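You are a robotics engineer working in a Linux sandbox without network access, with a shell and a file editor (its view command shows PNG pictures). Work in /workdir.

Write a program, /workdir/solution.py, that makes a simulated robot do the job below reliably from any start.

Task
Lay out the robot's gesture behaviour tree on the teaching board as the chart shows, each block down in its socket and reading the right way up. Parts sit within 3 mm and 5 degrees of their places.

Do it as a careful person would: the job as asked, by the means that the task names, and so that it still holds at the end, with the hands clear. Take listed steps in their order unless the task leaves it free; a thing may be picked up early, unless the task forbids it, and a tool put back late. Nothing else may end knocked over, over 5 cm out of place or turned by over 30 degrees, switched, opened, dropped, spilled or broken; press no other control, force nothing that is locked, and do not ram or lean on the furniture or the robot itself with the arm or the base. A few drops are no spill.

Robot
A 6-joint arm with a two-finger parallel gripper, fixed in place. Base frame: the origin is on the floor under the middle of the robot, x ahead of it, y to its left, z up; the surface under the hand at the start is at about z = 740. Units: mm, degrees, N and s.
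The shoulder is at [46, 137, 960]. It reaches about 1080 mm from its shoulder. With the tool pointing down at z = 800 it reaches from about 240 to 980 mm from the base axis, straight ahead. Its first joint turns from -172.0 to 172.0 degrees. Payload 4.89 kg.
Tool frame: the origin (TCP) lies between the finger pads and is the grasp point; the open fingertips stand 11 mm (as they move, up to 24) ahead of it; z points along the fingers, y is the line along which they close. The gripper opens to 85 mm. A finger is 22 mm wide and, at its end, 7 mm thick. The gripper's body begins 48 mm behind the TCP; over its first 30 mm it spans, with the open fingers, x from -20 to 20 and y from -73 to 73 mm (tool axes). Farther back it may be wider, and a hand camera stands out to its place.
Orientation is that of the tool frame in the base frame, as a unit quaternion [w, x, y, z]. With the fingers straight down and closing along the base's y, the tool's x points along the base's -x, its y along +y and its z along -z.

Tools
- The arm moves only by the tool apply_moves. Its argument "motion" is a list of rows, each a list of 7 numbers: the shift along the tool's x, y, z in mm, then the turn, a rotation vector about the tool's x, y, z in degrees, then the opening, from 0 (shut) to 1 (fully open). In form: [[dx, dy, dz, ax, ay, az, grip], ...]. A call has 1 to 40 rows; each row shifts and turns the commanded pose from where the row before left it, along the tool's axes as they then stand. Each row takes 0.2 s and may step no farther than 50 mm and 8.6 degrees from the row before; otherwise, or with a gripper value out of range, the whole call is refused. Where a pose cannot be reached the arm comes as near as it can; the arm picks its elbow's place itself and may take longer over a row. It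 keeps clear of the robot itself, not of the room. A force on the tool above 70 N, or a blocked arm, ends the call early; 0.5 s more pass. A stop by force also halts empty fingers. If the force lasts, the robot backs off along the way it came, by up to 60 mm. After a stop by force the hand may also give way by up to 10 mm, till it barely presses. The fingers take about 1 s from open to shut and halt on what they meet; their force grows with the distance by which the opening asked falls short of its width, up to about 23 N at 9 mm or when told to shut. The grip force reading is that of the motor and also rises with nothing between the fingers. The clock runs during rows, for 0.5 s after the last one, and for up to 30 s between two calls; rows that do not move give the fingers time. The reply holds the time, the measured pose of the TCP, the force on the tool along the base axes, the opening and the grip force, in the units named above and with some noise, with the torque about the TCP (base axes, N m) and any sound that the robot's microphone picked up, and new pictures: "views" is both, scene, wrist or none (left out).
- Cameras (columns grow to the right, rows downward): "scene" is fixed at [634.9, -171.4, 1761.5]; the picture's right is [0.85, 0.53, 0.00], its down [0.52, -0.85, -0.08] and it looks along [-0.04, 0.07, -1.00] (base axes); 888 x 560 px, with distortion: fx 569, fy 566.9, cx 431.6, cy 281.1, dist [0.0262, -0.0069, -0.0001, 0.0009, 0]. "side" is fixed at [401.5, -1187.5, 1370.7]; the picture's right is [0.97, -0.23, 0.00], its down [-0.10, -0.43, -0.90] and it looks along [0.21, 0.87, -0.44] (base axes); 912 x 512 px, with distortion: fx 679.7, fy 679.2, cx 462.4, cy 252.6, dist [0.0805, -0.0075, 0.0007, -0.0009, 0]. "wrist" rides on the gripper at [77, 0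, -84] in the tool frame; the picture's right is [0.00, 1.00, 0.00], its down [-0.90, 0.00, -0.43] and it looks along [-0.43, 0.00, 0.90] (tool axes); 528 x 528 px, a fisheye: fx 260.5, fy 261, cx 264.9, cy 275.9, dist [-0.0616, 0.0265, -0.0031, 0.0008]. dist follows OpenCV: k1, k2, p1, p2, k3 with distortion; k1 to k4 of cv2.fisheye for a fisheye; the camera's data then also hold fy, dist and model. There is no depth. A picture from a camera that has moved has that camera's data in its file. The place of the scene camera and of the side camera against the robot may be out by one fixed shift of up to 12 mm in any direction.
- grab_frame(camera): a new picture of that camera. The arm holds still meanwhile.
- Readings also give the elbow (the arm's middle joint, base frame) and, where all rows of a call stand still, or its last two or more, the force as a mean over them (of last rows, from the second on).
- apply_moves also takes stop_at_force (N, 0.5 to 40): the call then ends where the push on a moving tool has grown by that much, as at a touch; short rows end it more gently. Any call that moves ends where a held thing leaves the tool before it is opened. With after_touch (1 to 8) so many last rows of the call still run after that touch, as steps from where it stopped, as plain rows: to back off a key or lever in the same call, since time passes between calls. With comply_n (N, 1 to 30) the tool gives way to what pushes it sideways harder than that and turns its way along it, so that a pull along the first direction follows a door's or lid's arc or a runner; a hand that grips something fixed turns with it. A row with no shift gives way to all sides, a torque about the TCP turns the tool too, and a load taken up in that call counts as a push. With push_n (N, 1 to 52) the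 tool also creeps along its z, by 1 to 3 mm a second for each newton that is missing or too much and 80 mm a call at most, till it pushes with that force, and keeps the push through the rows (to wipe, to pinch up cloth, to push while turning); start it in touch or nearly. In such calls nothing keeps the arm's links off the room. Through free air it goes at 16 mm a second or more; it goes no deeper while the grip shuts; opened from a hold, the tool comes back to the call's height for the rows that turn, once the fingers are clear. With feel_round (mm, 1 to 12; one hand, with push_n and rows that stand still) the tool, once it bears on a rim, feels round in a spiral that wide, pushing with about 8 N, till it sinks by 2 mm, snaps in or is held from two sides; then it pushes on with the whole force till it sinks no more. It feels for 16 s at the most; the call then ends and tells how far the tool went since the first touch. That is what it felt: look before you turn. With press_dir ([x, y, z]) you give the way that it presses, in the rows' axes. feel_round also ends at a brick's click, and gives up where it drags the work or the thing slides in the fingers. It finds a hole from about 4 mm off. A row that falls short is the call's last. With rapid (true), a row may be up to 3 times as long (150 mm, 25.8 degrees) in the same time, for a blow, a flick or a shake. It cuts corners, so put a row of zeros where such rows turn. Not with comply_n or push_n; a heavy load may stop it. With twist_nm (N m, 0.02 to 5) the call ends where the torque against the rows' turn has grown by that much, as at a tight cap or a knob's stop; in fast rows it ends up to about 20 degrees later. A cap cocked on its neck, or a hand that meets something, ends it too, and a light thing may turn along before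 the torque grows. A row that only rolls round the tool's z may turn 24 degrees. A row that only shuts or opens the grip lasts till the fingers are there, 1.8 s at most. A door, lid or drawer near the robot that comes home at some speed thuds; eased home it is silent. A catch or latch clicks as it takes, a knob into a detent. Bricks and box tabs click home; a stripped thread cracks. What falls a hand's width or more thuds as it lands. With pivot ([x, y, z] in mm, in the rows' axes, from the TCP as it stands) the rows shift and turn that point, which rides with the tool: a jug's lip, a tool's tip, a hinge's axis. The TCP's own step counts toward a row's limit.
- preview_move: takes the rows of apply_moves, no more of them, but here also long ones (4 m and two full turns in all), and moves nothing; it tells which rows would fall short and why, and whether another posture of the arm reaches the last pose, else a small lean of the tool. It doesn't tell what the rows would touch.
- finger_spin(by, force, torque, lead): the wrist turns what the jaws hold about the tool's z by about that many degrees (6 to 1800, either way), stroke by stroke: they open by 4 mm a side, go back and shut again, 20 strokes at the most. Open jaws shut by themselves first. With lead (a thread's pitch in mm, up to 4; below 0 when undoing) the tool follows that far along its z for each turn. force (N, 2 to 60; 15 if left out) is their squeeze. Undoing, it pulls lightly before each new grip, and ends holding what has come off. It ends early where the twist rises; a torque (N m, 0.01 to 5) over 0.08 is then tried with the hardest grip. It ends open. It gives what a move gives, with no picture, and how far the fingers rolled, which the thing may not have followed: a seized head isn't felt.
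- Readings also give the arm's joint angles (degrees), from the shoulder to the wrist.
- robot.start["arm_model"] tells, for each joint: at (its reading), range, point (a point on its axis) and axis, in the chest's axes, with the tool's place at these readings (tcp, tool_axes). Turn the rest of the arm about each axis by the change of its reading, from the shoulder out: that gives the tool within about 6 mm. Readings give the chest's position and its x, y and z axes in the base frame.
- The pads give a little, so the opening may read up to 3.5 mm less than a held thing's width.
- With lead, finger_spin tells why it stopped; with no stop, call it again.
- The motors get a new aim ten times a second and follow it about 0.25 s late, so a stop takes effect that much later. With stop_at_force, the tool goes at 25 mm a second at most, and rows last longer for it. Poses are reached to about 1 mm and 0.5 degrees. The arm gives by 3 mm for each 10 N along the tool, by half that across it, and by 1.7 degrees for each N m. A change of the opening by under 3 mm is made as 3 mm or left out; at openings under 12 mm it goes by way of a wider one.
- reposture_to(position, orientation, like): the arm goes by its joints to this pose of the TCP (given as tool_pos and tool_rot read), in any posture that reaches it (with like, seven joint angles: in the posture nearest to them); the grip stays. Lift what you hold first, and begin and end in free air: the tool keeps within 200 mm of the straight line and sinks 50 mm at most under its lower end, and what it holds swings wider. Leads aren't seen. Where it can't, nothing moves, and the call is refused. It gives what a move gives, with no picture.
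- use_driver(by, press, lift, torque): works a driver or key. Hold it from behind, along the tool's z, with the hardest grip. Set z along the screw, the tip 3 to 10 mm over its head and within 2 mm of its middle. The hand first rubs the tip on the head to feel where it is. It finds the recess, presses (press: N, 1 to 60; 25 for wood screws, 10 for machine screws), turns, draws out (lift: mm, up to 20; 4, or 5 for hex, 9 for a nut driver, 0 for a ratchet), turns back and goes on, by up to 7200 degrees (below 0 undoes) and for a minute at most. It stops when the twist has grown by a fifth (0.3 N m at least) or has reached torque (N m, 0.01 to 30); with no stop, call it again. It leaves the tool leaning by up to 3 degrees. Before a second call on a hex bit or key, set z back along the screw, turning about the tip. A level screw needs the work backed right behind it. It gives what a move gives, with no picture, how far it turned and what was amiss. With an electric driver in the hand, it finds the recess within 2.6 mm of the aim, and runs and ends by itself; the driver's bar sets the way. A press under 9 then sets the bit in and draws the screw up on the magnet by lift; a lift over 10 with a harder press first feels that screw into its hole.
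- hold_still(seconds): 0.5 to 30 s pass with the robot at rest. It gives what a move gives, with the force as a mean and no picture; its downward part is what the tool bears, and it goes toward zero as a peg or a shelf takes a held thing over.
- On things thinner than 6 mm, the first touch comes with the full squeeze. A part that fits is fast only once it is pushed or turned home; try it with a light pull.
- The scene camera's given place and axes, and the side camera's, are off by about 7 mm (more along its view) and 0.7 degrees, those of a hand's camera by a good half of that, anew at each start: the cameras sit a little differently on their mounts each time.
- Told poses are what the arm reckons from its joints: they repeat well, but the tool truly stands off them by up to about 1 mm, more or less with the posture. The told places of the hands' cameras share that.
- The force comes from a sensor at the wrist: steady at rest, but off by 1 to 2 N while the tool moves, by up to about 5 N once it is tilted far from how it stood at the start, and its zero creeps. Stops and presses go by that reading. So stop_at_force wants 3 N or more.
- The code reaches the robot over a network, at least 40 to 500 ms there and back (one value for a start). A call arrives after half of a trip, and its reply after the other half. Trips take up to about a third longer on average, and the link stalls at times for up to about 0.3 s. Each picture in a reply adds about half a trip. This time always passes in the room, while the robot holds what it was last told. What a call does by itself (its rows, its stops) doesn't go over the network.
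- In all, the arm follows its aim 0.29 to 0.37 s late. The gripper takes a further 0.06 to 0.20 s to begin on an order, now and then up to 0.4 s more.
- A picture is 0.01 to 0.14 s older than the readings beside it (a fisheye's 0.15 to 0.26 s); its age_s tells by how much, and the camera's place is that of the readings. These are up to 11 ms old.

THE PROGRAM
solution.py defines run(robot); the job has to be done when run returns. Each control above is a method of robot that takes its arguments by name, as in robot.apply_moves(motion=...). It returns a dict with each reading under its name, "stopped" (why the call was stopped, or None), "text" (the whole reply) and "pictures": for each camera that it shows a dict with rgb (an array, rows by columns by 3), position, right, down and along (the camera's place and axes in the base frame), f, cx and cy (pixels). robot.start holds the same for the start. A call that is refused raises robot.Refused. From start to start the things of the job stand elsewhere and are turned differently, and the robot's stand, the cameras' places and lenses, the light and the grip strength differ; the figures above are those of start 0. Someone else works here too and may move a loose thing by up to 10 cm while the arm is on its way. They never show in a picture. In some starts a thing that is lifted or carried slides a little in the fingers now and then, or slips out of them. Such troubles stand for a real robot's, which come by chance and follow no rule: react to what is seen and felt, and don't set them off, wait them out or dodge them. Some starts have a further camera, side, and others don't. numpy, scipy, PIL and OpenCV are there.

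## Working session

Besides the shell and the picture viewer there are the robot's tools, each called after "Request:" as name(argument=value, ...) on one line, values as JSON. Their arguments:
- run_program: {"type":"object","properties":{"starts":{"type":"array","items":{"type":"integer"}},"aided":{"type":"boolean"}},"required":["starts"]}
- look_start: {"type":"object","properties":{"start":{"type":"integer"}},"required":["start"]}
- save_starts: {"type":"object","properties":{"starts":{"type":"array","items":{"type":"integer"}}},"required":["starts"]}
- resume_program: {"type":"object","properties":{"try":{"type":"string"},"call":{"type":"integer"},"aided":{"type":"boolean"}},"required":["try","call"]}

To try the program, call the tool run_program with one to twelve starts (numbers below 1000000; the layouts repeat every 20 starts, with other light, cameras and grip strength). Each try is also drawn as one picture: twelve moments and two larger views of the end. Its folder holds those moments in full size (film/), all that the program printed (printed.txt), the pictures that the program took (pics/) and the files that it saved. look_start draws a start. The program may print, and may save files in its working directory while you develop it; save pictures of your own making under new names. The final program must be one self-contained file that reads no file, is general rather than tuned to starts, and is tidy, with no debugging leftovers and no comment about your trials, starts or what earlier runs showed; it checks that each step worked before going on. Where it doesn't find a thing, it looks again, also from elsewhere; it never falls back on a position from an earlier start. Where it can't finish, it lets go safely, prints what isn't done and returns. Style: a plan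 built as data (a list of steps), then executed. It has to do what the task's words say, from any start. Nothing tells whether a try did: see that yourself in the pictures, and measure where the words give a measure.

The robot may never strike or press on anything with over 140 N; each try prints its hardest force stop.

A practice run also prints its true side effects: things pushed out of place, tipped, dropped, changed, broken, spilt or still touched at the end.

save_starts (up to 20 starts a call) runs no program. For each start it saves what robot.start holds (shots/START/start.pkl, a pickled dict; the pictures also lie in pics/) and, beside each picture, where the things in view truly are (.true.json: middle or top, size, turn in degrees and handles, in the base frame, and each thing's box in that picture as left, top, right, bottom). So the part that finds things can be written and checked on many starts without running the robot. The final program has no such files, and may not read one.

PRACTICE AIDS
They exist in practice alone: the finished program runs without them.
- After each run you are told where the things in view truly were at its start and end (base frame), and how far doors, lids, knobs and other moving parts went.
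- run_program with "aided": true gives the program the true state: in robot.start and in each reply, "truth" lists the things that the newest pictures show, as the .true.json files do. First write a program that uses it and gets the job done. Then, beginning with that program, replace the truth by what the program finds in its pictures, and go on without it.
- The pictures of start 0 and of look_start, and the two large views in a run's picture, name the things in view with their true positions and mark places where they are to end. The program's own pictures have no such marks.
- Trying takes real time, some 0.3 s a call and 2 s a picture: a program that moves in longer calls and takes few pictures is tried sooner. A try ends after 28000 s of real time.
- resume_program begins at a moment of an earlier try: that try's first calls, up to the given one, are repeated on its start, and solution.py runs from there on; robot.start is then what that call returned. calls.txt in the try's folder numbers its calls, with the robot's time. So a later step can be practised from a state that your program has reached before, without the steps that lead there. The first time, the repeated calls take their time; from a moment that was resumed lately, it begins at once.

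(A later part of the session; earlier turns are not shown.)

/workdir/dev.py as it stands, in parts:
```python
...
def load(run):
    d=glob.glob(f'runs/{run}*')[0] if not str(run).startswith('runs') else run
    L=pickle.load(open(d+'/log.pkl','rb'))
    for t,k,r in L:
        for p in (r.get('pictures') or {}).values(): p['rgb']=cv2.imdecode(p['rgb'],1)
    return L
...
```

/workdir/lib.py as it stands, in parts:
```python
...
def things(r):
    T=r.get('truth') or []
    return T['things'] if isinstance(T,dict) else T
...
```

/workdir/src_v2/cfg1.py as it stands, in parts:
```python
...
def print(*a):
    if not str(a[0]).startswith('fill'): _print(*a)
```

Request:
resume_program(try="017_start133002", call=14)

```text
start 133002: the program ran to its end; ended at 40 s after 0 calls; force stops 0; side effects: none; picture: runs/024_start133002/film.png
truly, at the start (base frame, mm): teaching board middle [650.0, -256.0, 749.0], turned -87.0 degrees; sequence block middle [563.0, 0.0, 753.0], turned -89.0 degrees; run condition block middle [618.0, 0.0, 753.0], turned -88.0 degrees; lights block middle [673.0, 0.0, 753.0], turned -87.0 degrees; selector block middle [563.0, -592.0, 753.0], turned -87.0 degrees; sequence block middle [673.0, 72.0, 753.0], turned -95.0 degrees; sequence block middle [728.0, 0.0, 753.0], turned -90.0 degrees; nose-up condition block middle [618.0, -592.0, 753.0], turned -89.0 degrees; clockwise block middle [673.0, -592.0, 753.0], turned -94.0 degrees; anticlockwise block middle [618.0, -520.0, 753.0], turned -89.0 degrees; side condition block middle [563.0, -520.0, 753.0], turned -92.0 degrees; repeat block middle [618.0, 72.0, 753.0], turned -94.0 degrees; clockwise block middle [728.0, 72.0, 753.0], turned -86.0 degrees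; forward block middle [673.0, -520.0, 753.0], turned -93.0 degrees; white jack plug middle [532.0, 161.0, 746.0], turned -90.0 degrees; yellow jack plug middle [532.0, 191.0, 746.0], turned -90.0 degrees
truly, at the end (base frame, mm): teaching board middle [650.0, -256.0, 749.0], turned -87.0 degrees; sequence block middle [563.0, 0.0, 753.0], turned -89.0 degrees; run condition block middle [618.0, 0.0, 753.0], turned -88.0 degrees; lights block middle [673.0, 0.0, 753.0], turned -87.0 degrees; selector block middle [563.0, -592.0, 753.0], turned -87.0 degrees; sequence block middle [673.0, 72.0, 753.0], turned -95.0 degrees; sequence block middle [728.0, 0.0, 753.0], turned -90.0 degrees; nose-up condition block middle [618.0, -592.0, 753.0], turned -89.0 degrees; clockwise block middle [673.0, -592.0, 753.0], turned -94.0 degrees; anticlockwise block middle [618.0, -520.0, 753.0], turned -89.0 degrees; side condition block middle [563.0, -520.0, 753.0], turned -92.0 degrees; repeat block middle [618.0, 72.0, 753.0], turned -94.0 degrees; clockwise block middle [728.0, 72.0, 753.0], turned -86.0 degrees; forward block middle [673.0, -520.0, 753.0], turned -93.0 degrees; node tray middle [645.0, 36.0, 746.0], turned -90.0 degrees; white patch lead middle [685.0, 160.0, 743.0]
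time_s: 40.4
tool_pos: [695.7, 48.4, 868.6]
tool_rot: [0.001, -0.024, 1.0, 0.001]
contact_force: [-0.1, 0.0, 0.0]
mean force: [0.33, -0.23, -0.4]
torque: [0.0, 0.0, 0.0]
width: 85.3
finger_force: 0.1
joint angles: [-7.8, 28.3, 0.0, 96.6, 124.9, 89.9, -10.5]
elbow: [259.9, -20.1, 1334.1]
joints allow a turn about the tool's z of: [180.0, -160.0]
chest position: [0.0, 0.1, 960.0]
chest axes: [[1.0, 0.0, 0.0], [0.0, 1.0, 0.0], [0.0, 0.0, 1.0]]
None
```

Request:
resume_program(try="017_start133002", call=23)

```text
start 133002: the program ran to its end; ended at 70 s after 0 calls; force stops 0; side effects: tree second is still touched; picture: runs/025_start133002/film.png
truly, at the start (base frame, mm): teaching board middle [650.0, -256.0, 749.0], turned -87.0 degrees; sequence block middle [563.0, 0.0, 753.0], turned -89.0 degrees; run condition block middle [618.0, 0.0, 753.0], turned -88.0 degrees; lights block middle [673.0, 0.0, 753.0], turned -87.0 degrees; selector block middle [563.0, -592.0, 753.0], turned -87.0 degrees; sequence block middle [673.0, 72.0, 753.0], turned -95.0 degrees; sequence block middle [728.0, 0.0, 753.0], turned -90.0 degrees; nose-up condition block middle [618.0, -592.0, 753.0], turned -89.0 degrees; clockwise block middle [673.0, -592.0, 753.0], turned -94.0 degrees; anticlockwise block middle [618.0, -520.0, 753.0], turned -89.0 degrees; side condition block middle [563.0, -520.0, 753.0], turned -92.0 degrees; repeat block middle [618.0, 72.0, 753.0], turned -94.0 degrees; clockwise block middle [728.0, 72.0, 753.0], turned -86.0 degrees; forward block middle [673.0, -520.0, 753.0], turned -93.0 degrees; white jack plug middle [532.0, 161.0, 746.0], turned -90.0 degrees; yellow jack plug middle [532.0, 191.0, 746.0], turned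 -90.0 degrees
truly, at the end (base frame, mm): teaching board middle [650.0, -256.0, 749.0], turned -87.0 degrees; sequence block middle [563.0, 0.0, 753.0], turned -89.0 degrees; run condition block middle [618.0, 0.0, 753.0], turned -88.0 degrees; lights block middle [673.0, 0.0, 753.0], turned -87.0 degrees; selector block middle [563.0, -592.0, 753.0], turned -87.0 degrees; sequence block middle [673.0, 72.0, 753.0], turned -95.0 degrees; sequence block middle [738.0, -211.0, 792.0], turned -87.0 degrees; nose-up condition block middle [618.0, -592.0, 753.0], turned -89.0 degrees; clockwise block middle [673.0, -592.0, 753.0], turned -94.0 degrees; anticlockwise block middle [618.0, -520.0, 753.0], turned -89.0 degrees; side condition block middle [563.0, -520.0, 753.0], turned -92.0 degrees; repeat block middle [618.0, 72.0, 753.0], turned -94.0 degrees; clockwise block middle [728.0, 72.0, 753.0], turned -86.0 degrees; forward block middle [673.0, -520.0, 753.0], turned -93.0 degrees; tree chart middle [910.0, -263.0, 873.0], turned -93.0 degrees; node tray middle [645.0, 36.0, 746.0], turned -90.0 degrees
time_s: 69.8
tool_pos: [738.1, -211.1, 810.2]
tool_rot: [-0.004, -0.026, 1.0, -0.001]
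contact_force: [-0.2, 0.2, -0.4]
mean force: [-0.09, -0.21, -0.3]
torque: [-0.04, 0.0, 0.0]
width: 40.0
finger_force: 30.6
joint angles: [-28.1, 41.2, 0.0, 84.2, 125.0, 90.3, -30.9]
elbow: [309.9, -125.1, 1280.1]
joints allow a turn about the tool's z of: [200.0, -140.0]
chest position: [0.0, 0.1, 960.0]
chest axes: [[1.0, 0.0, 0.0], [0.0, 1.0, 0.0], [0.0, 0.0, 1.0]]
None
```

Request:
resume_program(try="017_start133002", call=26)

```text
start 133002: the program ran to its end; ended at 74 s after 0 calls; force stops 0; side effects: tree second is still touched; picture: runs/026_start133002/film.png
truly, at the start (base frame, mm): teaching board middle [650.0, -256.0, 749.0], turned -87.0 degrees; sequence block middle [563.0, 0.0, 753.0], turned -89.0 degrees; run condition block middle [618.0, 0.0, 753.0], turned -88.0 degrees; lights block middle [673.0, 0.0, 753.0], turned -87.0 degrees; selector block middle [563.0, -592.0, 753.0], turned -87.0 degrees; sequence block middle [673.0, 72.0, 753.0], turned -95.0 degrees; sequence block middle [728.0, 0.0, 753.0], turned -90.0 degrees; nose-up condition block middle [618.0, -592.0, 753.0], turned -89.0 degrees; clockwise block middle [673.0, -592.0, 753.0], turned -94.0 degrees; anticlockwise block middle [618.0, -520.0, 753.0], turned -89.0 degrees; side condition block middle [563.0, -520.0, 753.0], turned -92.0 degrees; repeat block middle [618.0, 72.0, 753.0], turned -94.0 degrees; clockwise block middle [728.0, 72.0, 753.0], turned -86.0 degrees; forward block middle [673.0, -520.0, 753.0], turned -93.0 degrees; white jack plug middle [532.0, 161.0, 746.0], turned -90.0 degrees; yellow jack plug middle [532.0, 191.0, 746.0], turned -90.0 degrees
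truly, at the end (base frame, mm): teaching board middle [650.0, -256.0, 749.0], turned -87.0 degrees; sequence block middle [563.0, 0.0, 753.0], turned -89.0 degrees; run condition block middle [618.0, 0.0, 753.0], turned -88.0 degrees; lights block middle [673.0, 0.0, 753.0], turned -87.0 degrees; selector block middle [563.0, -592.0, 753.0], turned -87.0 degrees; sequence block middle [673.0, 72.0, 753.0], turned -95.0 degrees; sequence block middle [738.0, -211.0, 766.0], turned -87.0 degrees; nose-up condition block middle [618.0, -592.0, 753.0], turned -89.0 degrees; clockwise block middle [673.0, -592.0, 753.0], turned -94.0 degrees; anticlockwise block middle [618.0, -520.0, 753.0], turned -89.0 degrees; side condition block middle [563.0, -520.0, 753.0], turned -92.0 degrees; repeat block middle [618.0, 72.0, 753.0], turned -94.0 degrees; clockwise block middle [728.0, 72.0, 753.0], turned -86.0 degrees; forward block middle [673.0, -520.0, 753.0], turned -93.0 degrees; tree chart middle [910.0, -263.0, 873.0], turned -93.0 degrees; node tray middle [645.0, 36.0, 746.0], turned -90.0 degrees
time_s: 74.1
tool_pos: [738.0, -210.8, 783.9]
tool_rot: [0.001, -0.02, 1.0, 0.003]
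contact_force: [-0.8, -0.3, 0.2]
torque: [-0.05, -0.02, -0.02]
width: 40.0
finger_force: 31.4
joint angles: [-28.3, 43.2, 0.0, 85.3, 128.4, 89.7, -30.6]
elbow: [318.9, -131.2, 1269.9]
joints allow a turn about the tool's z of: [200.0, -140.0]
chest position: [0.0, 0.1, 960.0]
chest axes: [[1.0, 0.0, 0.0], [0.0, 1.0, 0.0], [0.0, 0.0, 1.0]]
stopped in row 3: the force on the tool changed by as much as was asked; the commanded pose now lies on the row's line, as far along as the tool got
stopped in row 3: the force on the tool changed by as much as was asked; the commanded pose now lies on the row's line, as far along as the tool got
```

Request:
resume_program(try="017_start133002", call=27)

```text
start 133002: the program ran to its end; ended at 75 s after 0 calls; force stops 1, the hardest at 70 N; side effects: tree board is still touched; tree second is still touched; picture: runs/027_start133002/film.png
truly, at the start (base frame, mm): teaching board middle [650.0, -256.0, 749.0], turned -87.0 degrees; sequence block middle [563.0, 0.0, 753.0], turned -89.0 degrees; run condition block middle [618.0, 0.0, 753.0], turned -88.0 degrees; lights block middle [673.0, 0.0, 753.0], turned -87.0 degrees; selector block middle [563.0, -592.0, 753.0], turned -87.0 degrees; sequence block middle [673.0, 72.0, 753.0], turned -95.0 degrees; sequence block middle [728.0, 0.0, 753.0], turned -90.0 degrees; nose-up condition block middle [618.0, -592.0, 753.0], turned -89.0 degrees; clockwise block middle [673.0, -592.0, 753.0], turned -94.0 degrees; anticlockwise block middle [618.0, -520.0, 753.0], turned -89.0 degrees; side condition block middle [563.0, -520.0, 753.0], turned -92.0 degrees; repeat block middle [618.0, 72.0, 753.0], turned -94.0 degrees; clockwise block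 middle [728.0, 72.0, 753.0], turned -86.0 degrees; forward block middle [673.0, -520.0, 753.0], turned -93.0 degrees; white jack plug middle [532.0, 161.0, 746.0], turned -90.0 degrees; yellow jack plug middle [532.0, 191.0, 746.0], turned -90.0 degrees
truly, at the end (base frame, mm): teaching board middle [650.0, -256.0, 749.0], turned -87.0 degrees; sequence block middle [563.0, 0.0, 753.0], turned -89.0 degrees; run condition block middle [618.0, 0.0, 753.0], turned -88.0 degrees; lights block middle [673.0, 0.0, 753.0], turned -87.0 degrees; selector block middle [563.0, -592.0, 753.0], turned -87.0 degrees; sequence block middle [673.0, 72.0, 753.0], turned -95.0 degrees; sequence block middle [738.0, -211.0, 764.0], turned -87.0 degrees; nose-up condition block middle [618.0, -592.0, 753.0], turned -89.0 degrees; clockwise block middle [673.0, -592.0, 753.0], turned -94.0 degrees; anticlockwise block middle [618.0, -520.0, 753.0], turned -89.0 degrees; side condition block middle [563.0, -520.0, 753.0], turned -92.0 degrees; repeat block middle [618.0, 72.0, 753.0], turned -94.0 degrees; clockwise block middle [728.0, 72.0, 753.0], turned -86.0 degrees; forward block middle [673.0, -520.0, 753.0], turned -93.0 degrees; tree chart middle [910.0, -263.0, 873.0], turned -93.0 degrees; node tray middle [645.0, 36.0, 746.0], turned -90.0 degrees
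time_s: 75.3
tool_pos: [738.0, -211.2, 781.6]
tool_rot: [-0.001, -0.019, 1.0, 0.001]
contact_force: [-1.0, -0.1, 0.7]
mean force: [-4.34, 0.85, 5.97]
torque: [-0.04, 0.01, -0.03]
width: 40.0
finger_force: 30.6
joint angles: [-28.2, 43.4, 0.0, 85.3, 128.6, 89.9, -30.4]
elbow: [320.9, -132.1, 1269.1]
joints allow a turn about the tool's z of: [200.0, -140.0]
the tool went since the first touch: [-0.2, -0.2, -2.0]
chest position: [0.0, 0.1, 960.0]
chest axes: [[1.0, 0.0, 0.0], [0.0, 1.0, -0.0001], [0.0, 0.0001, 1.0]]
stops so far: 1, the hardest at 70 N
stopped in row 3: the force on the tool passed its limit at 70 N (the readings are from after the stop); the commanded pose is now the measured one
stopped in row 3: the force on the tool passed its limit at 70 N (the readings are from after the stop); the commanded pose is now the measured one
```

```bash
cd /workdir; ls runs | sed 's/_start.*//' | uniq -c; ls runs/*/log.pkl | wc -l; cat t24.py; cat src/inject.py src/cfg*.py; cat > solution.py <<'E'
import numpy as np
def run(robot):
    r = robot.start
    def go(rows, **k):
        return robot.apply_moves(motion=rows, views="none", **k)
    # tool x = -base x; go to the free table in front of the board
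    p = np.array(r["tool_pos"]); goal = np.array([420., -100., 790.])
    d = goal - p; n = 12
    r = go([[-d[0]/n, d[1]/n, -d[2]/n, 0, 0, 0, 1.0]] * n + [[0]*6+[1.0]] * 2)
    print(r["tool_pos"])
    for w in (85, 70, 56, 45, 40, 30, 24, 18, 0):
        g = w / 85
        r = go([[0]*6+[g]] * 6)
        zs = []
        for stride, n in ((3, 20), (0.5, 10)):
            r = go([[0, 0, stride, 0, 0, 0, g]] * n + [[0]*6+[g]] * 2, stop_at_force=4)
            zs.append((r["tool_pos"][2], r.get("mean force"), r["contact_force"], r["width"]))
        print(w, zs)
        r = go([[0, 0, -12, 0, 0, 0, g]] * 2 + [[0]*6+[g]] * 2)
E
```

```text
      1 002
      1 003
      8 004
      2 005
      4 006
      3 007
      8 008
      2 009
      3 010
      4 011
      4 012
      4 013
     10 014
      2 015
     10 016
     10 017
      1 018
      1 019
      1 020
      1 021
      1 022
      1 023
      1 024
      1 025
      1 026
      1 027
46
from lib import *
from dev import *
import sys
run=sys.argv[1]; a,b=int(sys.argv[2]),int(sys.argv[3])
L=load(run)
for i in range(a,b):
    t,k,r=L[i]
    print(i,t,len(k.get('motion',[])),{x:y for x,y in k.items() if x not in('motion',)},np.array(r['tool_pos']),round(heading_of(tool_pose(r))),r['width'],r['contact_force'],str(r['stopped'])[:60],round(r['time_s']))

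# ======== development only: drop blocks on purpose to practise the recovery
DROPPED=set(); RNG=[None]
def drop(job,index):
    if RNG[0] is None: RNG[0]=np.random.default_rng(int(abs(job.arm.mount.sum())*1e4))
    rng=RNG[0]
    if index in DROPPED or index not in DROP_AT: return
    DROPPED.add(index); arm=job.arm
    goal=job.carrying(job.board@seat(index)@inverse(job.hold.grip))
    if rng.random()<HARSH:
        t=rng.uniform(.1,1.0); p=(1-t)*arm.pose[:3,3]+t*goal[:3,3]
        arm.move(tool_at(p+[0,0,rng.uniform(10,25)],rng.uniform(-80,80),rng.choice([-50,-45,25])) if abs(p[1]-job.board[1,3])>0 else goal)
        arm.apply([[0]*6+[.7]]*3); arm.apply(arm.still(3))
        arm.move(tool_at(arm.pose[:3,3]+[0,0,5]))
    else:
        rows=arm.rows_through([goal],40.)
        k=int(rng.integers(max(0,len(rows)-8),max(1,len(rows)-2)))
        for r in rows[k:]: r[6]=.7
        arm.apply(rows[:k+3]+[[0]*6+[.7]]); arm.apply(arm.still(3))
    arm.apply(arm.still(1),views='both')
    T=[t for t in things(arm.reading) if t['name']==NAMES[index]+' block']
    T=[t for t in T if not any(gap_between(frame(t['centre']),b.pose)<4 and b is not job.hold.block for b in job.blocks)]
    note('DROP',[(carry(inverse(job.board),t['centre']).round(),t['tilt'],t['yaw']) for t in T])
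    raise Trouble('dropped on purpose')
HOOKS['pre_aim']=drop
DROP_AT=range(13); HARSH=0.4
PLAN[:]=PREPARE+FILL+INSPECT+FILL+PLAN[-1:]
_print=print
def print(*a):
    if not str(a[0]).startswith('fill'): _print(*a)

def roll_test(job,i):
    b=job.loose_block(job.cards[i]); job.examine(b); job.forget(b); job.pick(b); job.set_down(*ROLLING_STANCE)
_rel=HOOKS['pre_release']
def shot(j):
    _rel(j)
    if 'set_down' in STACK and abs(j.arm.pose[2,2])<.8:
        j.arm.reading=j.arm.robot.apply_moves(motion=j.arm.still(1),views='both'); note('rolling',j.arm.reading['contact_force'],j.arm.pose[:3,3],j.arm.reading.get('joint angles'))
        try: j.arm.robot.grab_frame(camera='side')
        except Exception: pass
HOOKS['pre_release']=shot
PLAN[:]=PREPARE+[s for i in (2,12) for s in (Step('roll',roll_test,(i,),1),FILL[i])]+PLAN[-1:]
NAMES_ALL=NAMES; 

VIEWS={}
_lo=Job.look_over
def lo(job,spot):
    k=tuple(np.round(np.array(spot)/8))
    if k not in VIEWS: VIEWS[k]=_lo(job,spot)
    return VIEWS[k]
_st=Job.study
def st(job,card,spot):
    note('study',NAMES[job.cards.index(card)],np.round(spot)); _st(job,card,spot)
def phantom(job,i):
    Job.look_over=lo; Job.study=st
    card=job.cards[i]; job.cards.append(card); job.search(card); job.cards.pop()
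PH=[Step('phantom',phantom,(i,),1) for i in (0,1,2,3,6,7,8,9,10,12)]
PLAN[:]=PREPARE+FILL[::2]+PH+PLAN[-1:]
```

Request:
run_program(starts=[0,7])

```text
start 0: the program ran to its end; ended at 74 s after 37 calls; force stops 0; side effects: none; picture: runs/028_start0/film.png
truly, at the start (base frame, mm): teaching board middle [657.0, -111.0, 749.0], turned -93.0 degrees; sequence block middle [613.0, 150.0, 753.0], turned -89.0 degrees; run condition block middle [668.0, 150.0, 753.0], turned -88.0 degrees; lights block middle [723.0, 150.0, 753.0], turned -87.0 degrees; selector block middle [613.0, -442.0, 753.0], turned -87.0 degrees; sequence block middle [723.0, 222.0, 753.0], turned -95.0 degrees; sequence block middle [778.0, 150.0, 753.0], turned -90.0 degrees; nose-up condition block middle [668.0, -442.0, 753.0], turned -89.0 degrees; clockwise block middle [723.0, -442.0, 753.0], turned -94.0 degrees; anticlockwise block middle [668.0, -370.0, 753.0], turned -89.0 degrees; side condition block middle [613.0, -370.0, 753.0], turned -92.0 degrees; repeat block middle [668.0, 222.0, 753.0], turned -94.0 degrees; clockwise block middle [778.0, 222.0, 753.0], turned -86.0 degrees; forward block middle [723.0, -370.0, 753.0], turned -93.0 degrees; white jack plug middle [582.0, 311.0, 746.0], turned -90.0 degrees; yellow jack plug middle [582.0, 341.0, 746.0], turned -90.0 degrees
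truly, at the end (base frame, mm): teaching board middle [657.0, -111.0, 749.0], turned -93.0 degrees; sequence block middle [613.0, 150.0, 753.0], turned -89.0 degrees; run condition block middle [668.0, 150.0, 753.0], turned -88.0 degrees; lights block middle [723.0, 150.0, 753.0], turned -87.0 degrees; selector block middle [613.0, -442.0, 753.0], turned -87.0 degrees; sequence block middle [723.0, 222.0, 753.0], turned -95.0 degrees; sequence block middle [778.0, 150.0, 753.0], turned -90.0 degrees; nose-up condition block middle [668.0, -442.0, 753.0], turned -89.0 degrees; clockwise block middle [723.0, -442.0, 753.0], turned -94.0 degrees; anticlockwise block middle [668.0, -370.0, 753.0], turned -89.0 degrees; side condition block middle [613.0, -370.0, 753.0], turned -92.0 degrees; repeat block middle [668.0, 222.0, 753.0], turned -94.0 degrees; clockwise block middle [778.0, 222.0, 753.0], turned -86.0 degrees; forward block middle [723.0, -370.0, 753.0], turned -93.0 degrees; node tray middle [695.0, 186.0, 746.0], turned -90.0 degrees; block tray middle [695.0, -406.0, 746.0], turned -90.0 degrees
[419.5, -99.4, 790.0]
85 [(750.9, None, [-1.2, 0.6, 1.3], 85.2), (751.0, None, [-1.1, 0.2, 0.5], 85.2)]
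70 [(756.3, None, [-1.0, 0.1, 2.7], 70.4), (756.3, None, [-0.2, -0.7, -0.2], 70.4)]
56 [(760.0, None, [-0.7, 0.2, 0.5], 56.4), (760.0, None, [-0.4, 0.1, 0.0], 56.4)]
45 [(761.8, None, [-0.9, -0.2, -0.1], 45.2), (761.8, None, [-0.8, -0.5, 0.3], 45.2)]
40 [(762.5, None, [-0.6, 0.0, 0.9], 40.4), (762.5, None, [-0.7, -0.1, 0.6], 40.4)]
30 [(763.5, None, [-1.7, 0.1, 0.9], 30.4), (763.5, None, [-1.6, 0.0, 0.8], 30.4)]
24 [(764.0, None, [-0.7, 0.7, 0.7], 24.4), (764.0, None, [-0.6, 0.5, 0.8], 24.4)]
18 [(764.1, None, [-1.1, 0.3, 0.4], 18.4), (764.1, None, [-0.9, 0.1, 0.0], 18.4)]
0 [(764.0, None, [-1.3, 0.0, 0.6], 0.0), (764.0, None, [-1.0, 0.1, 0.5], 0.0)]

start 7: the program ran to its end; ended at 82 s after 37 calls; force stops 0; side effects: none; picture: runs/028_start7/film.png
truly, at the start (base frame, mm): teaching board middle [658.0, -116.0, 749.0], turned -92.0 degrees; sequence block middle [551.0, 150.0, 753.0], turned -89.0 degrees; run condition block middle [606.0, 150.0, 753.0], turned -88.0 degrees; lights block middle [661.0, 150.0, 753.0], turned -87.0 degrees; selector block middle [563.0, -442.0, 753.0], turned -87.0 degrees; sequence block middle [661.0, 222.0, 753.0], turned -95.0 degrees; sequence block middle [716.0, 150.0, 753.0], turned -90.0 degrees; nose-up condition block middle [618.0, -442.0, 753.0], turned -89.0 degrees; clockwise block middle [673.0, -442.0, 753.0], turned -94.0 degrees; anticlockwise block middle [618.0, -370.0, 753.0], turned -89.0 degrees; side condition block middle [563.0, -370.0, 753.0], turned -92.0 degrees; repeat block middle [606.0, 222.0, 753.0], turned -94.0 degrees; clockwise block middle [716.0, 222.0, 753.0], turned -86.0 degrees; forward block middle [673.0, -370.0, 753.0], turned -93.0 degrees;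 white jack plug middle [532.0, 311.0, 746.0], turned -90.0 degrees; yellow jack plug middle [532.0, 341.0, 746.0], turned -90.0 degrees
truly, at the end (base frame, mm): teaching board middle [658.0, -116.0, 749.0], turned -92.0 degrees; sequence block middle [551.0, 150.0, 753.0], turned -89.0 degrees; run condition block middle [606.0, 150.0, 753.0], turned -88.0 degrees; lights block middle [661.0, 150.0, 753.0], turned -87.0 degrees; selector block middle [563.0, -442.0, 753.0], turned -87.0 degrees; sequence block middle [661.0, 222.0, 753.0], turned -95.0 degrees; sequence block middle [716.0, 150.0, 753.0], turned -90.0 degrees; nose-up condition block middle [618.0, -442.0, 753.0], turned -89.0 degrees; clockwise block middle [673.0, -442.0, 753.0], turned -94.0 degrees; anticlockwise block middle [618.0, -370.0, 753.0], turned -89.0 degrees; side condition block middle [563.0, -370.0, 753.0], turned -92.0 degrees; repeat block middle [606.0, 222.0, 753.0], turned -94.0 degrees; clockwise block middle [716.0, 222.0, 753.0], turned -86.0 degrees; forward block middle [673.0, -370.0, 753.0], turned -93.0 degrees; node tray middle [633.0, 186.0, 746.0], turned -90.0 degrees; block tray middle [645.0, -406.0, 746.0], turned -90.0 degrees
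[420.3, -99.1, 789.0]
85 [(751.4, None, [-0.2, -0.3, 1.0], 85.2), (751.4, None, [-0.4, -0.3, 1.0], 85.2)]
70 [(756.7, None, [-0.4, -0.2, 0.7], 70.4), (756.7, None, [0.0, -0.5, 0.6], 70.4)]
56 [(760.1, None, [0.5, -0.2, 1.2], 56.4), (760.1, None, [-0.1, 0.0, 1.4], 56.4)]
45 [(762.2, None, [0.3, -0.2, 0.9], 45.2), (762.2, None, [0.0, 0.2, 1.3], 45.2)]
40 [(763.0, None, [-0.3, -0.5, 1.4], 40.5), (763.0, None, [0.1, 0.0, 0.7], 40.5)]
30 [(764.3, None, [-0.4, 0.2, 0.8], 30.4), (764.3, None, [0.1, 0.3, 0.8], 30.4)]
24 [(764.4, None, [0.1, 0.2, 1.1], 24.5), (764.4, None, [-0.2, 0.2, 1.0], 24.5)]
18 [(764.8, None, [0.1, 0.1, 1.3], 18.4), (764.8, None, [0.1, 0.1, 0.6], 18.4)]
0 [(764.4, None, [0.5, 0.2, 0.9], 0.0), (764.4, None, [0.0, 0.0, 0.7], 0.0)]
```

```bash
cd /workdir; cp final_017.py solution.py; cat dev.py | head -40; cat > t50.py <<'E'
from lib import *
from dev import *
import glob,os
runs=[os.path.basename(os.path.dirname(p)) for p in sorted(glob.glob('runs/*/log.pkl'))]
for run in runs:
    if run[:3]<'004': continue
    L=pickle.load(open(f'runs/{run}/log.pkl','rb'))
    offs=[];fr=[];nfeel=0;nins=0;down=[]
    for i,(t,k,r) in enumerate(L):
        if t.endswith('aim') and r.get('pictures'):
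            T=[x for x in things(r) if x['name'].endswith('block')]
            p=np.array(r['tool_pos'])
            if T:
                b=min(T,key=lambda x:np.linalg.norm(np.array(x['centre'])-p))
                if np.linalg.norm(np.array(b['centre'])-p)<35: offs.append(p[2]-b['centre'][2])
            nins+=1
        if t.endswith('insert') and 'stop_at_force' in k: nfeel+=1
        if 'feel_round' in k: fr.append((round(L[i-1][2]['tool_pos'][2],1),round(r['tool_pos'][2],1),round(L[i-1][2]['tool_pos'][2]-offs[-1]-763,1) if offs else None))
    if offs: print(run,'n',nins,'feels',nfeel,'off %.1f..%.1f med %.1f'%(min(offs),max(offs),np.median(offs)),fr)
    else: print(run,'n',nins,'feels',nfeel,fr)
E
python t50.py
```

```text
import numpy as np, cv2, pickle
from scipy.spatial.transform import Rotation as Rot
def axes(pic): return np.array([pic['right'],pic['down'],pic['along']],float)
def project(pic,P):
    q=(np.asarray(P,float)-pic['position'])@axes(pic).T
    r=np.hypot(q[...,0],q[...,1])+1e-9
    k=pic['dist']
    if pic['model']=='fisheye':
        t=np.arctan2(r,q[...,2]);t2=t*t
        d=t*(1+t2*(k[0]+t2*(k[1]+t2*(k[2]+t2*k[3]))))/r
        x,y=q[...,0]*d,q[...,1]*d
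    else:
        a,b=q[...,0]/q[...,2],q[...,1]/q[...,2];r2=a*a+b*b
        g=1+r2*(k[0]+r2*(k[1]+r2*k[4]))
        x=a*g+2*k[2]*a*b+k[3]*(r2+2*a*a);y=b*g+k[2]*(r2+2*b*b)+2*k[3]*a*b
    return np.stack([pic['f']*x+pic['cx'],pic['fy']*y+pic['cy']],-1)
def rect(pic,c,yaw,z,w,h,s):
    # u: right (yaw dir), v: up
    u=(np.arange(int(w*s))-(w*s-1)/2)/s; v=-(np.arange(int(h*s))-(h*s-1)/2)/s
    U,V=np.meshgrid(u,v);a=np.radians(yaw)
    P=np.stack([c[0]+U*np.cos(a)-V*np.sin(a),c[1]+U*np.sin(a)+V*np.cos(a),U*0+z],-1)
    m=project(pic,P).astype(np.float32)
    return cv2.remap(pic['rgb'],m[...,0],m[...,1],cv2.INTER_CUBIC)
def gam(im,g=0.6): return (255*(im/255.)**g).astype(np.uint8)
def save(n,im): cv2.imwrite('v/'+n+'.png',im[:,:,::-1] if im.ndim==3 else im)
import glob
np.set_printoptions(suppress=True,precision=2,linewidth=200)
def load(run):
    d=glob.glob(f'runs/{run}*')[0] if not str(run).startswith('runs') else run
    L=pickle.load(open(d+'/log.pkl','rb'))
    for t,k,r in L:
        for p in (r.get('pictures') or {}).values(): p['rgb']=cv2.imdecode(p['rgb'],1)
    return L
def tile(ims,n):
    h=max(i.shape[0] for i in ims);w=max(i.shape[1] for i in ims)
    ims=[np.pad(np.clip(i,0,255).astype(np.uint8) if i.ndim==3 else np.dstack([np.clip(i,0,255).astype(np.uint8)]*3),((0,h-i.shape[0]+2),(0,w-i.shape[1]+2),(0,0))) for i in ims]
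    ims+=[ims[0]*0]*(-len(ims)%n)
    return np.vstack([np.hstack(ims[i:i+n]) for i in range(0,len(ims),n)])
def loadjob(run):
    import lib
004_start14 n 0 feels 0 []
004_start17 n 0 feels 0 []
004_start2 n 0 feels 0 []
004_start3 n 0 feels 0 []
004_start4 n 0 feels 0 []
004_start6 n 0 feels 0 []
004_start8 n 0 feels 0 []
004_start9 n 0 feels 0 []
005_start14 n 0 feels 0 [(785.0, 781.6, None), (785.0, 783.0, None), (786.3, 783.1, None), (784.6, 781.8, None), (784.4, 782.3, None)]
005_start5 n 0 feels 0 []
006_start10 n 0 feels 0 [(786.8, 783.4, None), (783.2, 781.7, None), (783.4, 781.8, None)]
006_start14 n 0 feels 0 []
006_start7 n 0 feels 0 [(784.6, 782.5, None), (784.2, 782.5, None), (784.1, 782.4, None)]
006_start9 n 0 feels 0 [(785.1, 781.9, None), (784.5, 781.9, None), (784.3, 782.0, None), (784.9, 782.5, None)]
007_start11 n 0 feels 0 []
007_start12 n 0 feels 0 [(787.0, 784.5, None)]
007_start13 n 0 feels 0 [(787.9, 782.1, None), (783.7, 783.0, None)]
008_start15 n 0 feels 0 []
008_start16 n 0 feels 0 []
008_start18 n 0 feels 0 [(785.3, 782.2, None)]
008_start19 n 0 feels 0 [(783.7, 782.1, None), (781.6, 782.0, None), (785.1, 783.1, None)]
008_start20 n 0 feels 0 [(781.7, 781.7, None), (784.0, 781.8, None), (784.0, 781.8, None)]
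008_start21 n 0 feels 0 [(783.5, 782.1, None)]
008_start22 n 0 feels 0 [(786.2, 782.4, None), (785.8, 783.6, None)]
008_start23 n 0 feels 0 []
009_start0 n 0 feels 0 [(781.9, 781.8, None)]
009_start18 n 0 feels 0 []
010_start18 n 0 feels 0 []
010_start19 n 0 feels 0 []
010_start3 n 0 feels 0 [(783.7, 782.1, None)]
011_start24 n 0 feels 0 []
011_start25 n 0 feels 0 []
011_start26 n 0 feels 0 [(783.8, 781.7, None), (782.9, 781.7, None)]
011_start27 n 0 feels 0 [(784.1, 781.8, None), (785.2, 782.2, None), (783.3, 781.7, None)]
012_start28 n 0 feels 0 [(783.8, 781.6, None)]
012_start29 n 0 feels 0 [(781.8, 782.1, None), (781.9, 781.9, None), (782.8, 782.0, None)]
012_start30 n 0 feels 0 [(787.5, 784.4, None), (781.7, 781.8, None), (781.6, 781.3, None)]
012_start31 n 0 feels 0 [(788.1, 785.2, None)]
013_start32 n 0 feels 0 []
013_start33 n 0 feels 0 [(785.0, 783.5, None), (783.3, 781.7, None), (781.8, 781.5, None)]
013_start34 n 0 feels 0 []
013_start35 n 0 feels 0 []
015_start102 n 0 feels 0 []
015_start103 n 0 feels 0 [(784.3, 782.3, None), (784.5, 781.9, None)]
```

```bash
cd /workdir; grep -h "| grip" runs/*/txt.txt | python -c "
import sys,re,numpy as np
R=[]
for l in sys.stdin:
    m=re.findall(r'\[([^\]]*)\]',l)
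    d=np.array(m[0].split(),float); a=np.array(m[1].split(),float); R.append(np.r_[d,a])
R=np.array(R); print(len(R)); np.set_printoptions(suppress=True,precision=2)
print(np.percentile(np.abs(R),[50,90,99],axis=0))
for r in R:
    if np.abs(r[:3]).max()>1.2 or np.abs(r[3:]).max()>4: print(r)
" | head -70
```

```text
411
[[0.   0.11 0.21 0.18 0.   0.  ]
 [0.19 0.39 0.54 0.52 0.07 0.08]
 [0.59 0.77 2.8  1.67 0.23 0.4 ]]
[-0.41  0.13  0.26  4.72  0.19  0.67]
[-0.33  0.2   0.2   5.93 -0.04  0.45]
[ 0.01 -0.28 -1.53  1.24 -0.06 -0.03]
[-0.19  0.11 -3.87 -0.27  0.24 -0.13]
[-0.    0.14 -1.91 -0.74  0.    0.  ]
[-0.   -0.2  -2.41 -1.68  0.    0.  ]
[-0.   -0.09 -2.79  0.07  0.    0.  ]
[-0.    0.16 -2.97  0.55 -0.    0.  ]
[ 0.   -1.02  1.7  -0.42  0.    0.  ]
[-0.   -0.2  -2.1   0.67  0.    0.  ]
[-0.    0.55 -2.58 -0.18 -0.    0.  ]
[-0.   -0.08 -2.03  0.26 -0.    0.  ]
[-0.   -0.26 -1.71 -1.5  -0.    0.  ]
[-0.   -0.21 -1.61 -1.29  0.    0.  ]
[ 0.    0.11 -1.65 -0.32 -0.    0.  ]
[ 0.   -0.15 -2.34 -0.86 -0.    0.  ]
[ 0.   -0.14 -2.8  -0.91 -0.    0.  ]
[-0.   -0.07 -2.59 -0.01  0.   -0.  ]
[ 0.    0.12 -3.78  0.69 -0.   -0.  ]
[ 0.   -0.29 -1.36 -1.68 -0.   -0.  ]
[-0.   -0.11 -2.81 -0.82  0.    0.  ]
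[-0.    0.04 -2.48  0.43  0.    0.  ]
[-0.   -0.17 -2.42 -0.65  0.   -0.  ]
```

```bash
cd /workdir; cat > t50.py <<'E'
from lib import *
from dev import *
import glob,os,re
runs=[os.path.basename(os.path.dirname(p)) for p in sorted(glob.glob('runs/*/log.pkl'))]
ALL=[];FR=[];ST=[]
for run in runs:
    if run[:3]<'005': continue
    L=pickle.load(open(f'runs/{run}/log.pkl','rb'))
    offs=[];fr=[];nfeel=0;nins=0;down=[]
    for i,(t,k,r) in enumerate(L):
        t=re.sub(r'\d','',t)
        if t.endswith('aim') and r.get('pictures'):
            T=[x for x in things(r) if x['name'].endswith('block')]
            p=np.array(r['tool_pos'])
            if T:
                b=min(T,key=lambda x:np.linalg.norm(np.array(x['centre'])-p))
                if np.linalg.norm(np.array(b['centre'])-p)<35: offs.append(p[2]-b['centre'][2])
            nins+=1
        if t.endswith('insert') and 'stop_at_force' in k:
            nfeel+=1
            if offs: ST.append((r['tool_pos'][2],r['tool_pos'][2]-offs[-1]-763,bool(r['stopped']),(r.get('mean force') or [0,0,np.nan])[2]))
        if 'feel_round' in k and offs:
            h=L[i-1][2]['tool_pos'][2]-offs[-1]-763; h2=r['tool_pos'][2]-offs[-1]-763
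            FR.append((run,i,round(L[i-1][2]['tool_pos'][2],1),round(h,1),round(h2,1),(L[i-1][2].get('mean force') or [0,0,None])[2],r.get('the tool went since the first touch'),str(r['stopped'])[:60]))
    if offs: print(run,'n',nins,'feels',nfeel,'off %.1f..%.1f med %.1f'%(min(offs),max(offs),np.median(offs))); ALL+=offs
print(np.percentile(ALL,[1,5,25,50,75,95,99]))
for f in FR: print(f)
ST=np.array(ST,float); print(np.histogram(ST[:,1],np.arange(-2,9,.5)))
E
python t50.py
```

```text
005_start14 n 31 feels 17 off 17.1..20.2 med 18.7
005_start5 n 13 feels 13 off 17.3..20.0 med 18.9
006_start10 n 13 feels 13 off 16.7..20.3 med 18.0
006_start14 n 13 feels 12 off 17.6..20.2 med 18.7
006_start7 n 14 feels 13 off 17.9..20.0 med 19.0
006_start9 n 13 feels 13 off 17.5..22.0 med 18.7
007_start11 n 18 feels 13 off 18.9..22.1 med 20.0
007_start12 n 17 feels 12 off 18.3..21.8 med 19.2
007_start13 n 18 feels 10 off 17.1..18.6 med 17.7
008_start15 n 13 feels 15 off 17.7..21.0 med 18.9
008_start16 n 13 feels 15 off 17.9..20.3 med 18.6
008_start18 n 13 feels 17 off 17.7..19.1 med 18.8
008_start19 n 13 feels 18 off 18.1..21.8 med 18.8
008_start20 n 13 feels 17 off 17.3..18.8 med 18.1
008_start21 n 13 feels 16 off 18.1..21.1 med 18.9
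008_start22 n 13 feels 15 off 17.0..20.0 med 19.5
008_start23 n 14 feels 15 off 17.6..20.1 med 18.4
009_start0 n 2 feels 3 off 17.3..18.1 med 17.7
009_start18 n 2 feels 2 off 18.4..19.4 med 18.9
010_start18 n 7 feels 8 off 17.0..19.5 med 18.2
010_start19 n 7 feels 7 off 17.6..20.1 med 19.1
010_start3 n 7 feels 9 off 18.8..19.5 med 19.1
011_start24 n 25 feels 13 off 18.7..22.9 med 19.4
011_start25 n 25 feels 14 off 17.3..21.4 med 18.7
011_start26 n 25 feels 15 off 17.7..20.9 med 18.8
011_start27 n 25 feels 16 off 18.2..21.7 med 19.1
012_start28 n 25 feels 16 off 17.5..20.0 med 18.6
012_start29 n 25 feels 18 off 17.1..19.0 med 18.5
012_start30 n 26 feels 17 off 17.1..21.6 med 18.0
012_start31 n 27 feels 16 off 17.6..22.1 med 19.1
013_start32 n 27 feels 14 off 17.2..20.8 med 18.7
013_start33 n 26 feels 18 off 17.7..21.9 med 18.6
013_start34 n 26 feels 16 off 17.5..20.1 med 18.8
013_start35 n 26 feels 17 off 18.5..21.7 med 19.9
015_start102 n 13 feels 14 off 17.8..20.7 med 18.8
015_start103 n 13 feels 15 off 18.5..20.0 med 19.2
[17.1  17.5  18.3  18.8  19.4  20.76 21.87]
('005_start14', 25, 785.0, np.float64(3.6), np.float64(0.2), None, [-0.5, -1.1, -2.0], 'stopped in row 3: it sank and bears again, or is held from t')
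('005_start14', 82, 785.0, np.float64(1.8), np.float64(-0.2), None, [-1.5, -0.5, 0.2], 'stopped in row 3: it sank and bears again, or is held from t')
('005_start14', 97, 786.3, np.float64(3.8), np.float64(0.6), None, [-1.4, -0.3, 0.2], 'stopped in row 3: it sank and bears again, or is held from t')
('005_start14', 143, 784.6, np.float64(2.7), np.float64(-0.1), None, [-1.0, 3.0, -0.1], 'stopped in row 3: it sank and bears again, or is held from t')
('005_start14', 297, 784.4, np.float64(2.4), np.float64(0.3), None, [-1.6, -0.2, 0.1], 'stopped in row 3: it sank and bears again, or is held from t')
('006_start10', 53, 786.8, np.float64(3.8), np.float64(0.4), None, [-0.5, -2.0, -2.4], 'stopped in row 3: it sank and bears again, or is held from t')
('006_start10', 80, 783.2, np.float64(2.3), np.float64(0.8), None, [-1.3, 1.4, 0.1], 'None')
('006_start10', 159, 783.4, np.float64(2.5), np.float64(0.9), None, [-0.9, -0.1, 0.2], 'stopped in row 3: it sank and bears again, or is held from t')
('006_start7', 65, 784.6, np.float64(2.2), np.float64(0.1), None, [-1.9, -1.3, 0.0], 'stopped in row 3: it sank and bears again, or is held from t')
('006_start7', 79, 784.2, np.float64(1.7), np.float64(0.0), None, [-0.6, -0.6, 0.2], 'stopped in row 3: it sank and bears again, or is held from t')
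('006_start7', 106, 784.1, np.float64(2.3), np.float64(0.6), None, [-0.7, -0.8, 0.1], 'stopped in row 3: it sank and bears again, or is held from t')
('006_start9', 25, 785.1, np.float64(2.9), np.float64(-0.3), None, [-1.4, -0.7, -2.1], 'stopped in row 3: it sank and bears again, or is held from t')
('006_start9', 39, 784.5, np.float64(2.9), np.float64(0.3), None, [-1.0, -1.1, 0.2], 'stopped in row 3: it sank and bears again, or is held from t')
('006_start9', 92, 784.3, np.float64(2.4), np.float64(0.1), None, [-0.3, -0.9, 0.1], 'stopped in row 3: it sank and bears again, or is held from t')
('006_start9', 158, 784.9, np.float64(2.0), np.float64(-0.4), None, [-0.2, -0.1, 0.1], 'stopped in row 3: it sank and bears again, or is held from t')
('007_start12', 78, 787.0, np.float64(2.2), np.float64(-0.3), None, [-2.6, 1.2, 0.0], 'None')
('007_start13', 109, 787.9, np.float64(7.4), np.float64(1.6), None, [0.9, 1.9, -5.5], 'None')
('007_start13', 321, 783.7, np.float64(2.7), np.float64(2.0), None, [-2.5, 1.7, -0.5], 'None')
('008_start18', 26, 785.3, np.float64(3.2), np.float64(0.1), None, [-0.8, -1.4, -3.0], 'stopped in row 3: it sank and bears again, or is held from t')
('008_start19', 93, 783.7, np.float64(2.6), np.float64(1.0), None, [-1.8, -1.6, 0.3], 'stopped in row 3: it sank and bears again, or is held from t')
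('008_start19', 120, 781.6, np.float64(0.0), np.float64(0.4), None, [-1.6, -1.5, 0.1], 'stopped in row 3: it sank and bears again, or is held from t')
('008_start19', 201, 785.1, np.float64(2.5), np.float64(0.5), None, [-2.9, 2.7, 0.3], 'stopped in row 3: it sank and bears again, or is held from t')
('008_start20', 40, 781.7, np.float64(1.4), np.float64(1.4), 5.66, [-0.8, -0.9, 0.1], 'stopped in row 3: it sank and bears again, or is held from t')
('008_start20', 107, 784.0, np.float64(2.4), np.float64(0.2), None, [-0.3, -0.3, 0.1], 'stopped in row 3: it sank and bears again, or is held from t')
('008_start20', 122, 784.0, np.float64(2.3), np.float64(0.1), None, [-1.0, -1.1, 0.1], 'stopped in row 3: it sank and bears again, or is held from t')
('008_start21', 159, 783.5, np.float64(2.2), np.float64(0.8), None, [-0.8, -0.3, 0.1], 'stopped in row 3: it sank and bears again, or is held from t')
('008_start22', 79, 786.2, np.float64(3.5), np.float64(-0.3), None, [-1.1, -0.6, -2.0], 'stopped in row 3: it sank and bears again, or is held from t')
('008_start22', 120, 785.8, np.float64(2.8), np.float64(0.6), None, [-2.3, -0.1, 0.2], 'stopped in row 3: it sank and bears again, or is held from t')
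('009_start0', 85, 781.9, np.float64(1.6), np.float64(1.5), 6.65, [-1.1, -0.8, 0.0], 'stopped in row 3: it sank and bears again, or is held from t')
('010_start3', 27, 783.7, np.float64(1.9), np.float64(0.3), 3.3, [-1.4, -0.4, 0.2], 'stopped in row 3: it sank and bears again, or is held from t')
('011_start26', 53, 783.8, np.float64(2.0), np.float64(-0.1), None, [-0.7, -0.4, 0.1], 'stopped in row 3: it sank and bears again, or is held from t')
('011_start26', 207, 782.9, np.float64(2.0), np.float64(0.8), None, [-1.5, -0.6, 0.1], 'stopped in row 3: it sank and bears again, or is held from t')
('011_start27', 502, 784.1, np.float64(1.9), np.float64(-0.4), None, [-3.9, -1.1, 0.1], 'stopped in row 3: it sank and bears again, or is held from t')
('011_start27', 599, 785.2, np.float64(2.3), np.float64(-0.7), None, [-2.1, -0.5, -2.3], 'stopped in row 3: it sank and bears again, or is held from t')
('011_start27', 718, 783.3, np.float64(2.1), np.float64(0.5), None, [-1.9, -0.4, 0.1], 'stopped in row 3: it sank and bears again, or is held from t')
('012_start28', 501, 783.8, np.float64(2.5), np.float64(0.3), 5.13, [-2.4, 3.1, -1.9], 'None')
('012_start29', 118, 781.8, np.float64(1.1), np.float64(1.4), 5.68, [-2.8, 0.1, 0.3], 'stopped in row 3: it sank and bears again, or is held from t')
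('012_start29', 274, 781.9, np.float64(1.2), np.float64(1.2), None, [-1.2, -0.3, 0.1], 'stopped in row 3: it sank and bears again, or is held from t')
('012_start29', 431, 782.8, np.float64(2.7), np.float64(1.9), None, [-3.9, -0.7, 0.2], 'stopped in row 3: it sank and bears again, or is held from t')
('012_start30', 85, 787.5, np.float64(2.9), np.float64(-0.2), None, [-0.1, -0.5, 0.1], 'stopped in row 3: it sank and bears again, or is held from t')
('012_start30', 409, 781.7, np.float64(1.6), np.float64(1.7), None, [-1.6, -0.2, 0.2], 'stopped in row 3: it sank and bears again, or is held from t')
('012_start30', 666, 781.6, np.float64(1.2), np.float64(0.9), None, [-0.6, -0.9, 0.0], 'stopped in row 3: it sank and bears again, or is held from t')
('012_start31', 255, 788.1, np.float64(3.0), np.float64(0.1), None, [-0.3, -0.7, 0.1], 'stopped in row 3: it sank and bears again, or is held from t')
('013_start33', 91, 785.0, np.float64(1.5), np.float64(0.0), None, [0.1, -0.4, 0.1], 'stopped in row 3: it sank and bears again, or is held from t')
('013_start33', 219, 783.3, np.float64(2.5), np.float64(0.9), 2.05, [-0.8, -1.0, 0.2], 'stopped in row 3: it sank and bears again, or is held from t')
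('013_start33', 669, 781.8, np.float64(0.9), np.float64(0.6), None, [-1.5, 0.8, 0.1], 'stopped in row 3: it sank and bears again, or is held from t')
('015_start103', 65, 784.3, np.float64(2.8), np.float64(0.8), None, [-1.9, 2.9, 0.3], 'stopped in row 3: it sank and bears again, or is held from t')
('015_start103', 80, 784.5, np.float64(2.6), np.float64(0.0), None, [-0.6, -0.5, 0.2], 'stopped in row 3: it sank and bears again, or is held from t')
(array([  0,   0,   2,  94, 163,  76,  28,  24,  43,  42,  12,   6,   0,   0,   0,   0,   0,   0,   2,   0,   0]), array([-2. , -1.5, -1. , -0.5,  0. ,  0.5,  1. ,  1.5,  2. ,  2.5,  3. ,  3.5,  4. ,  4.5,  5. ,  5.5,  6. ,  6.5,  7. ,  7.5,  8. ,  8.5]))
```

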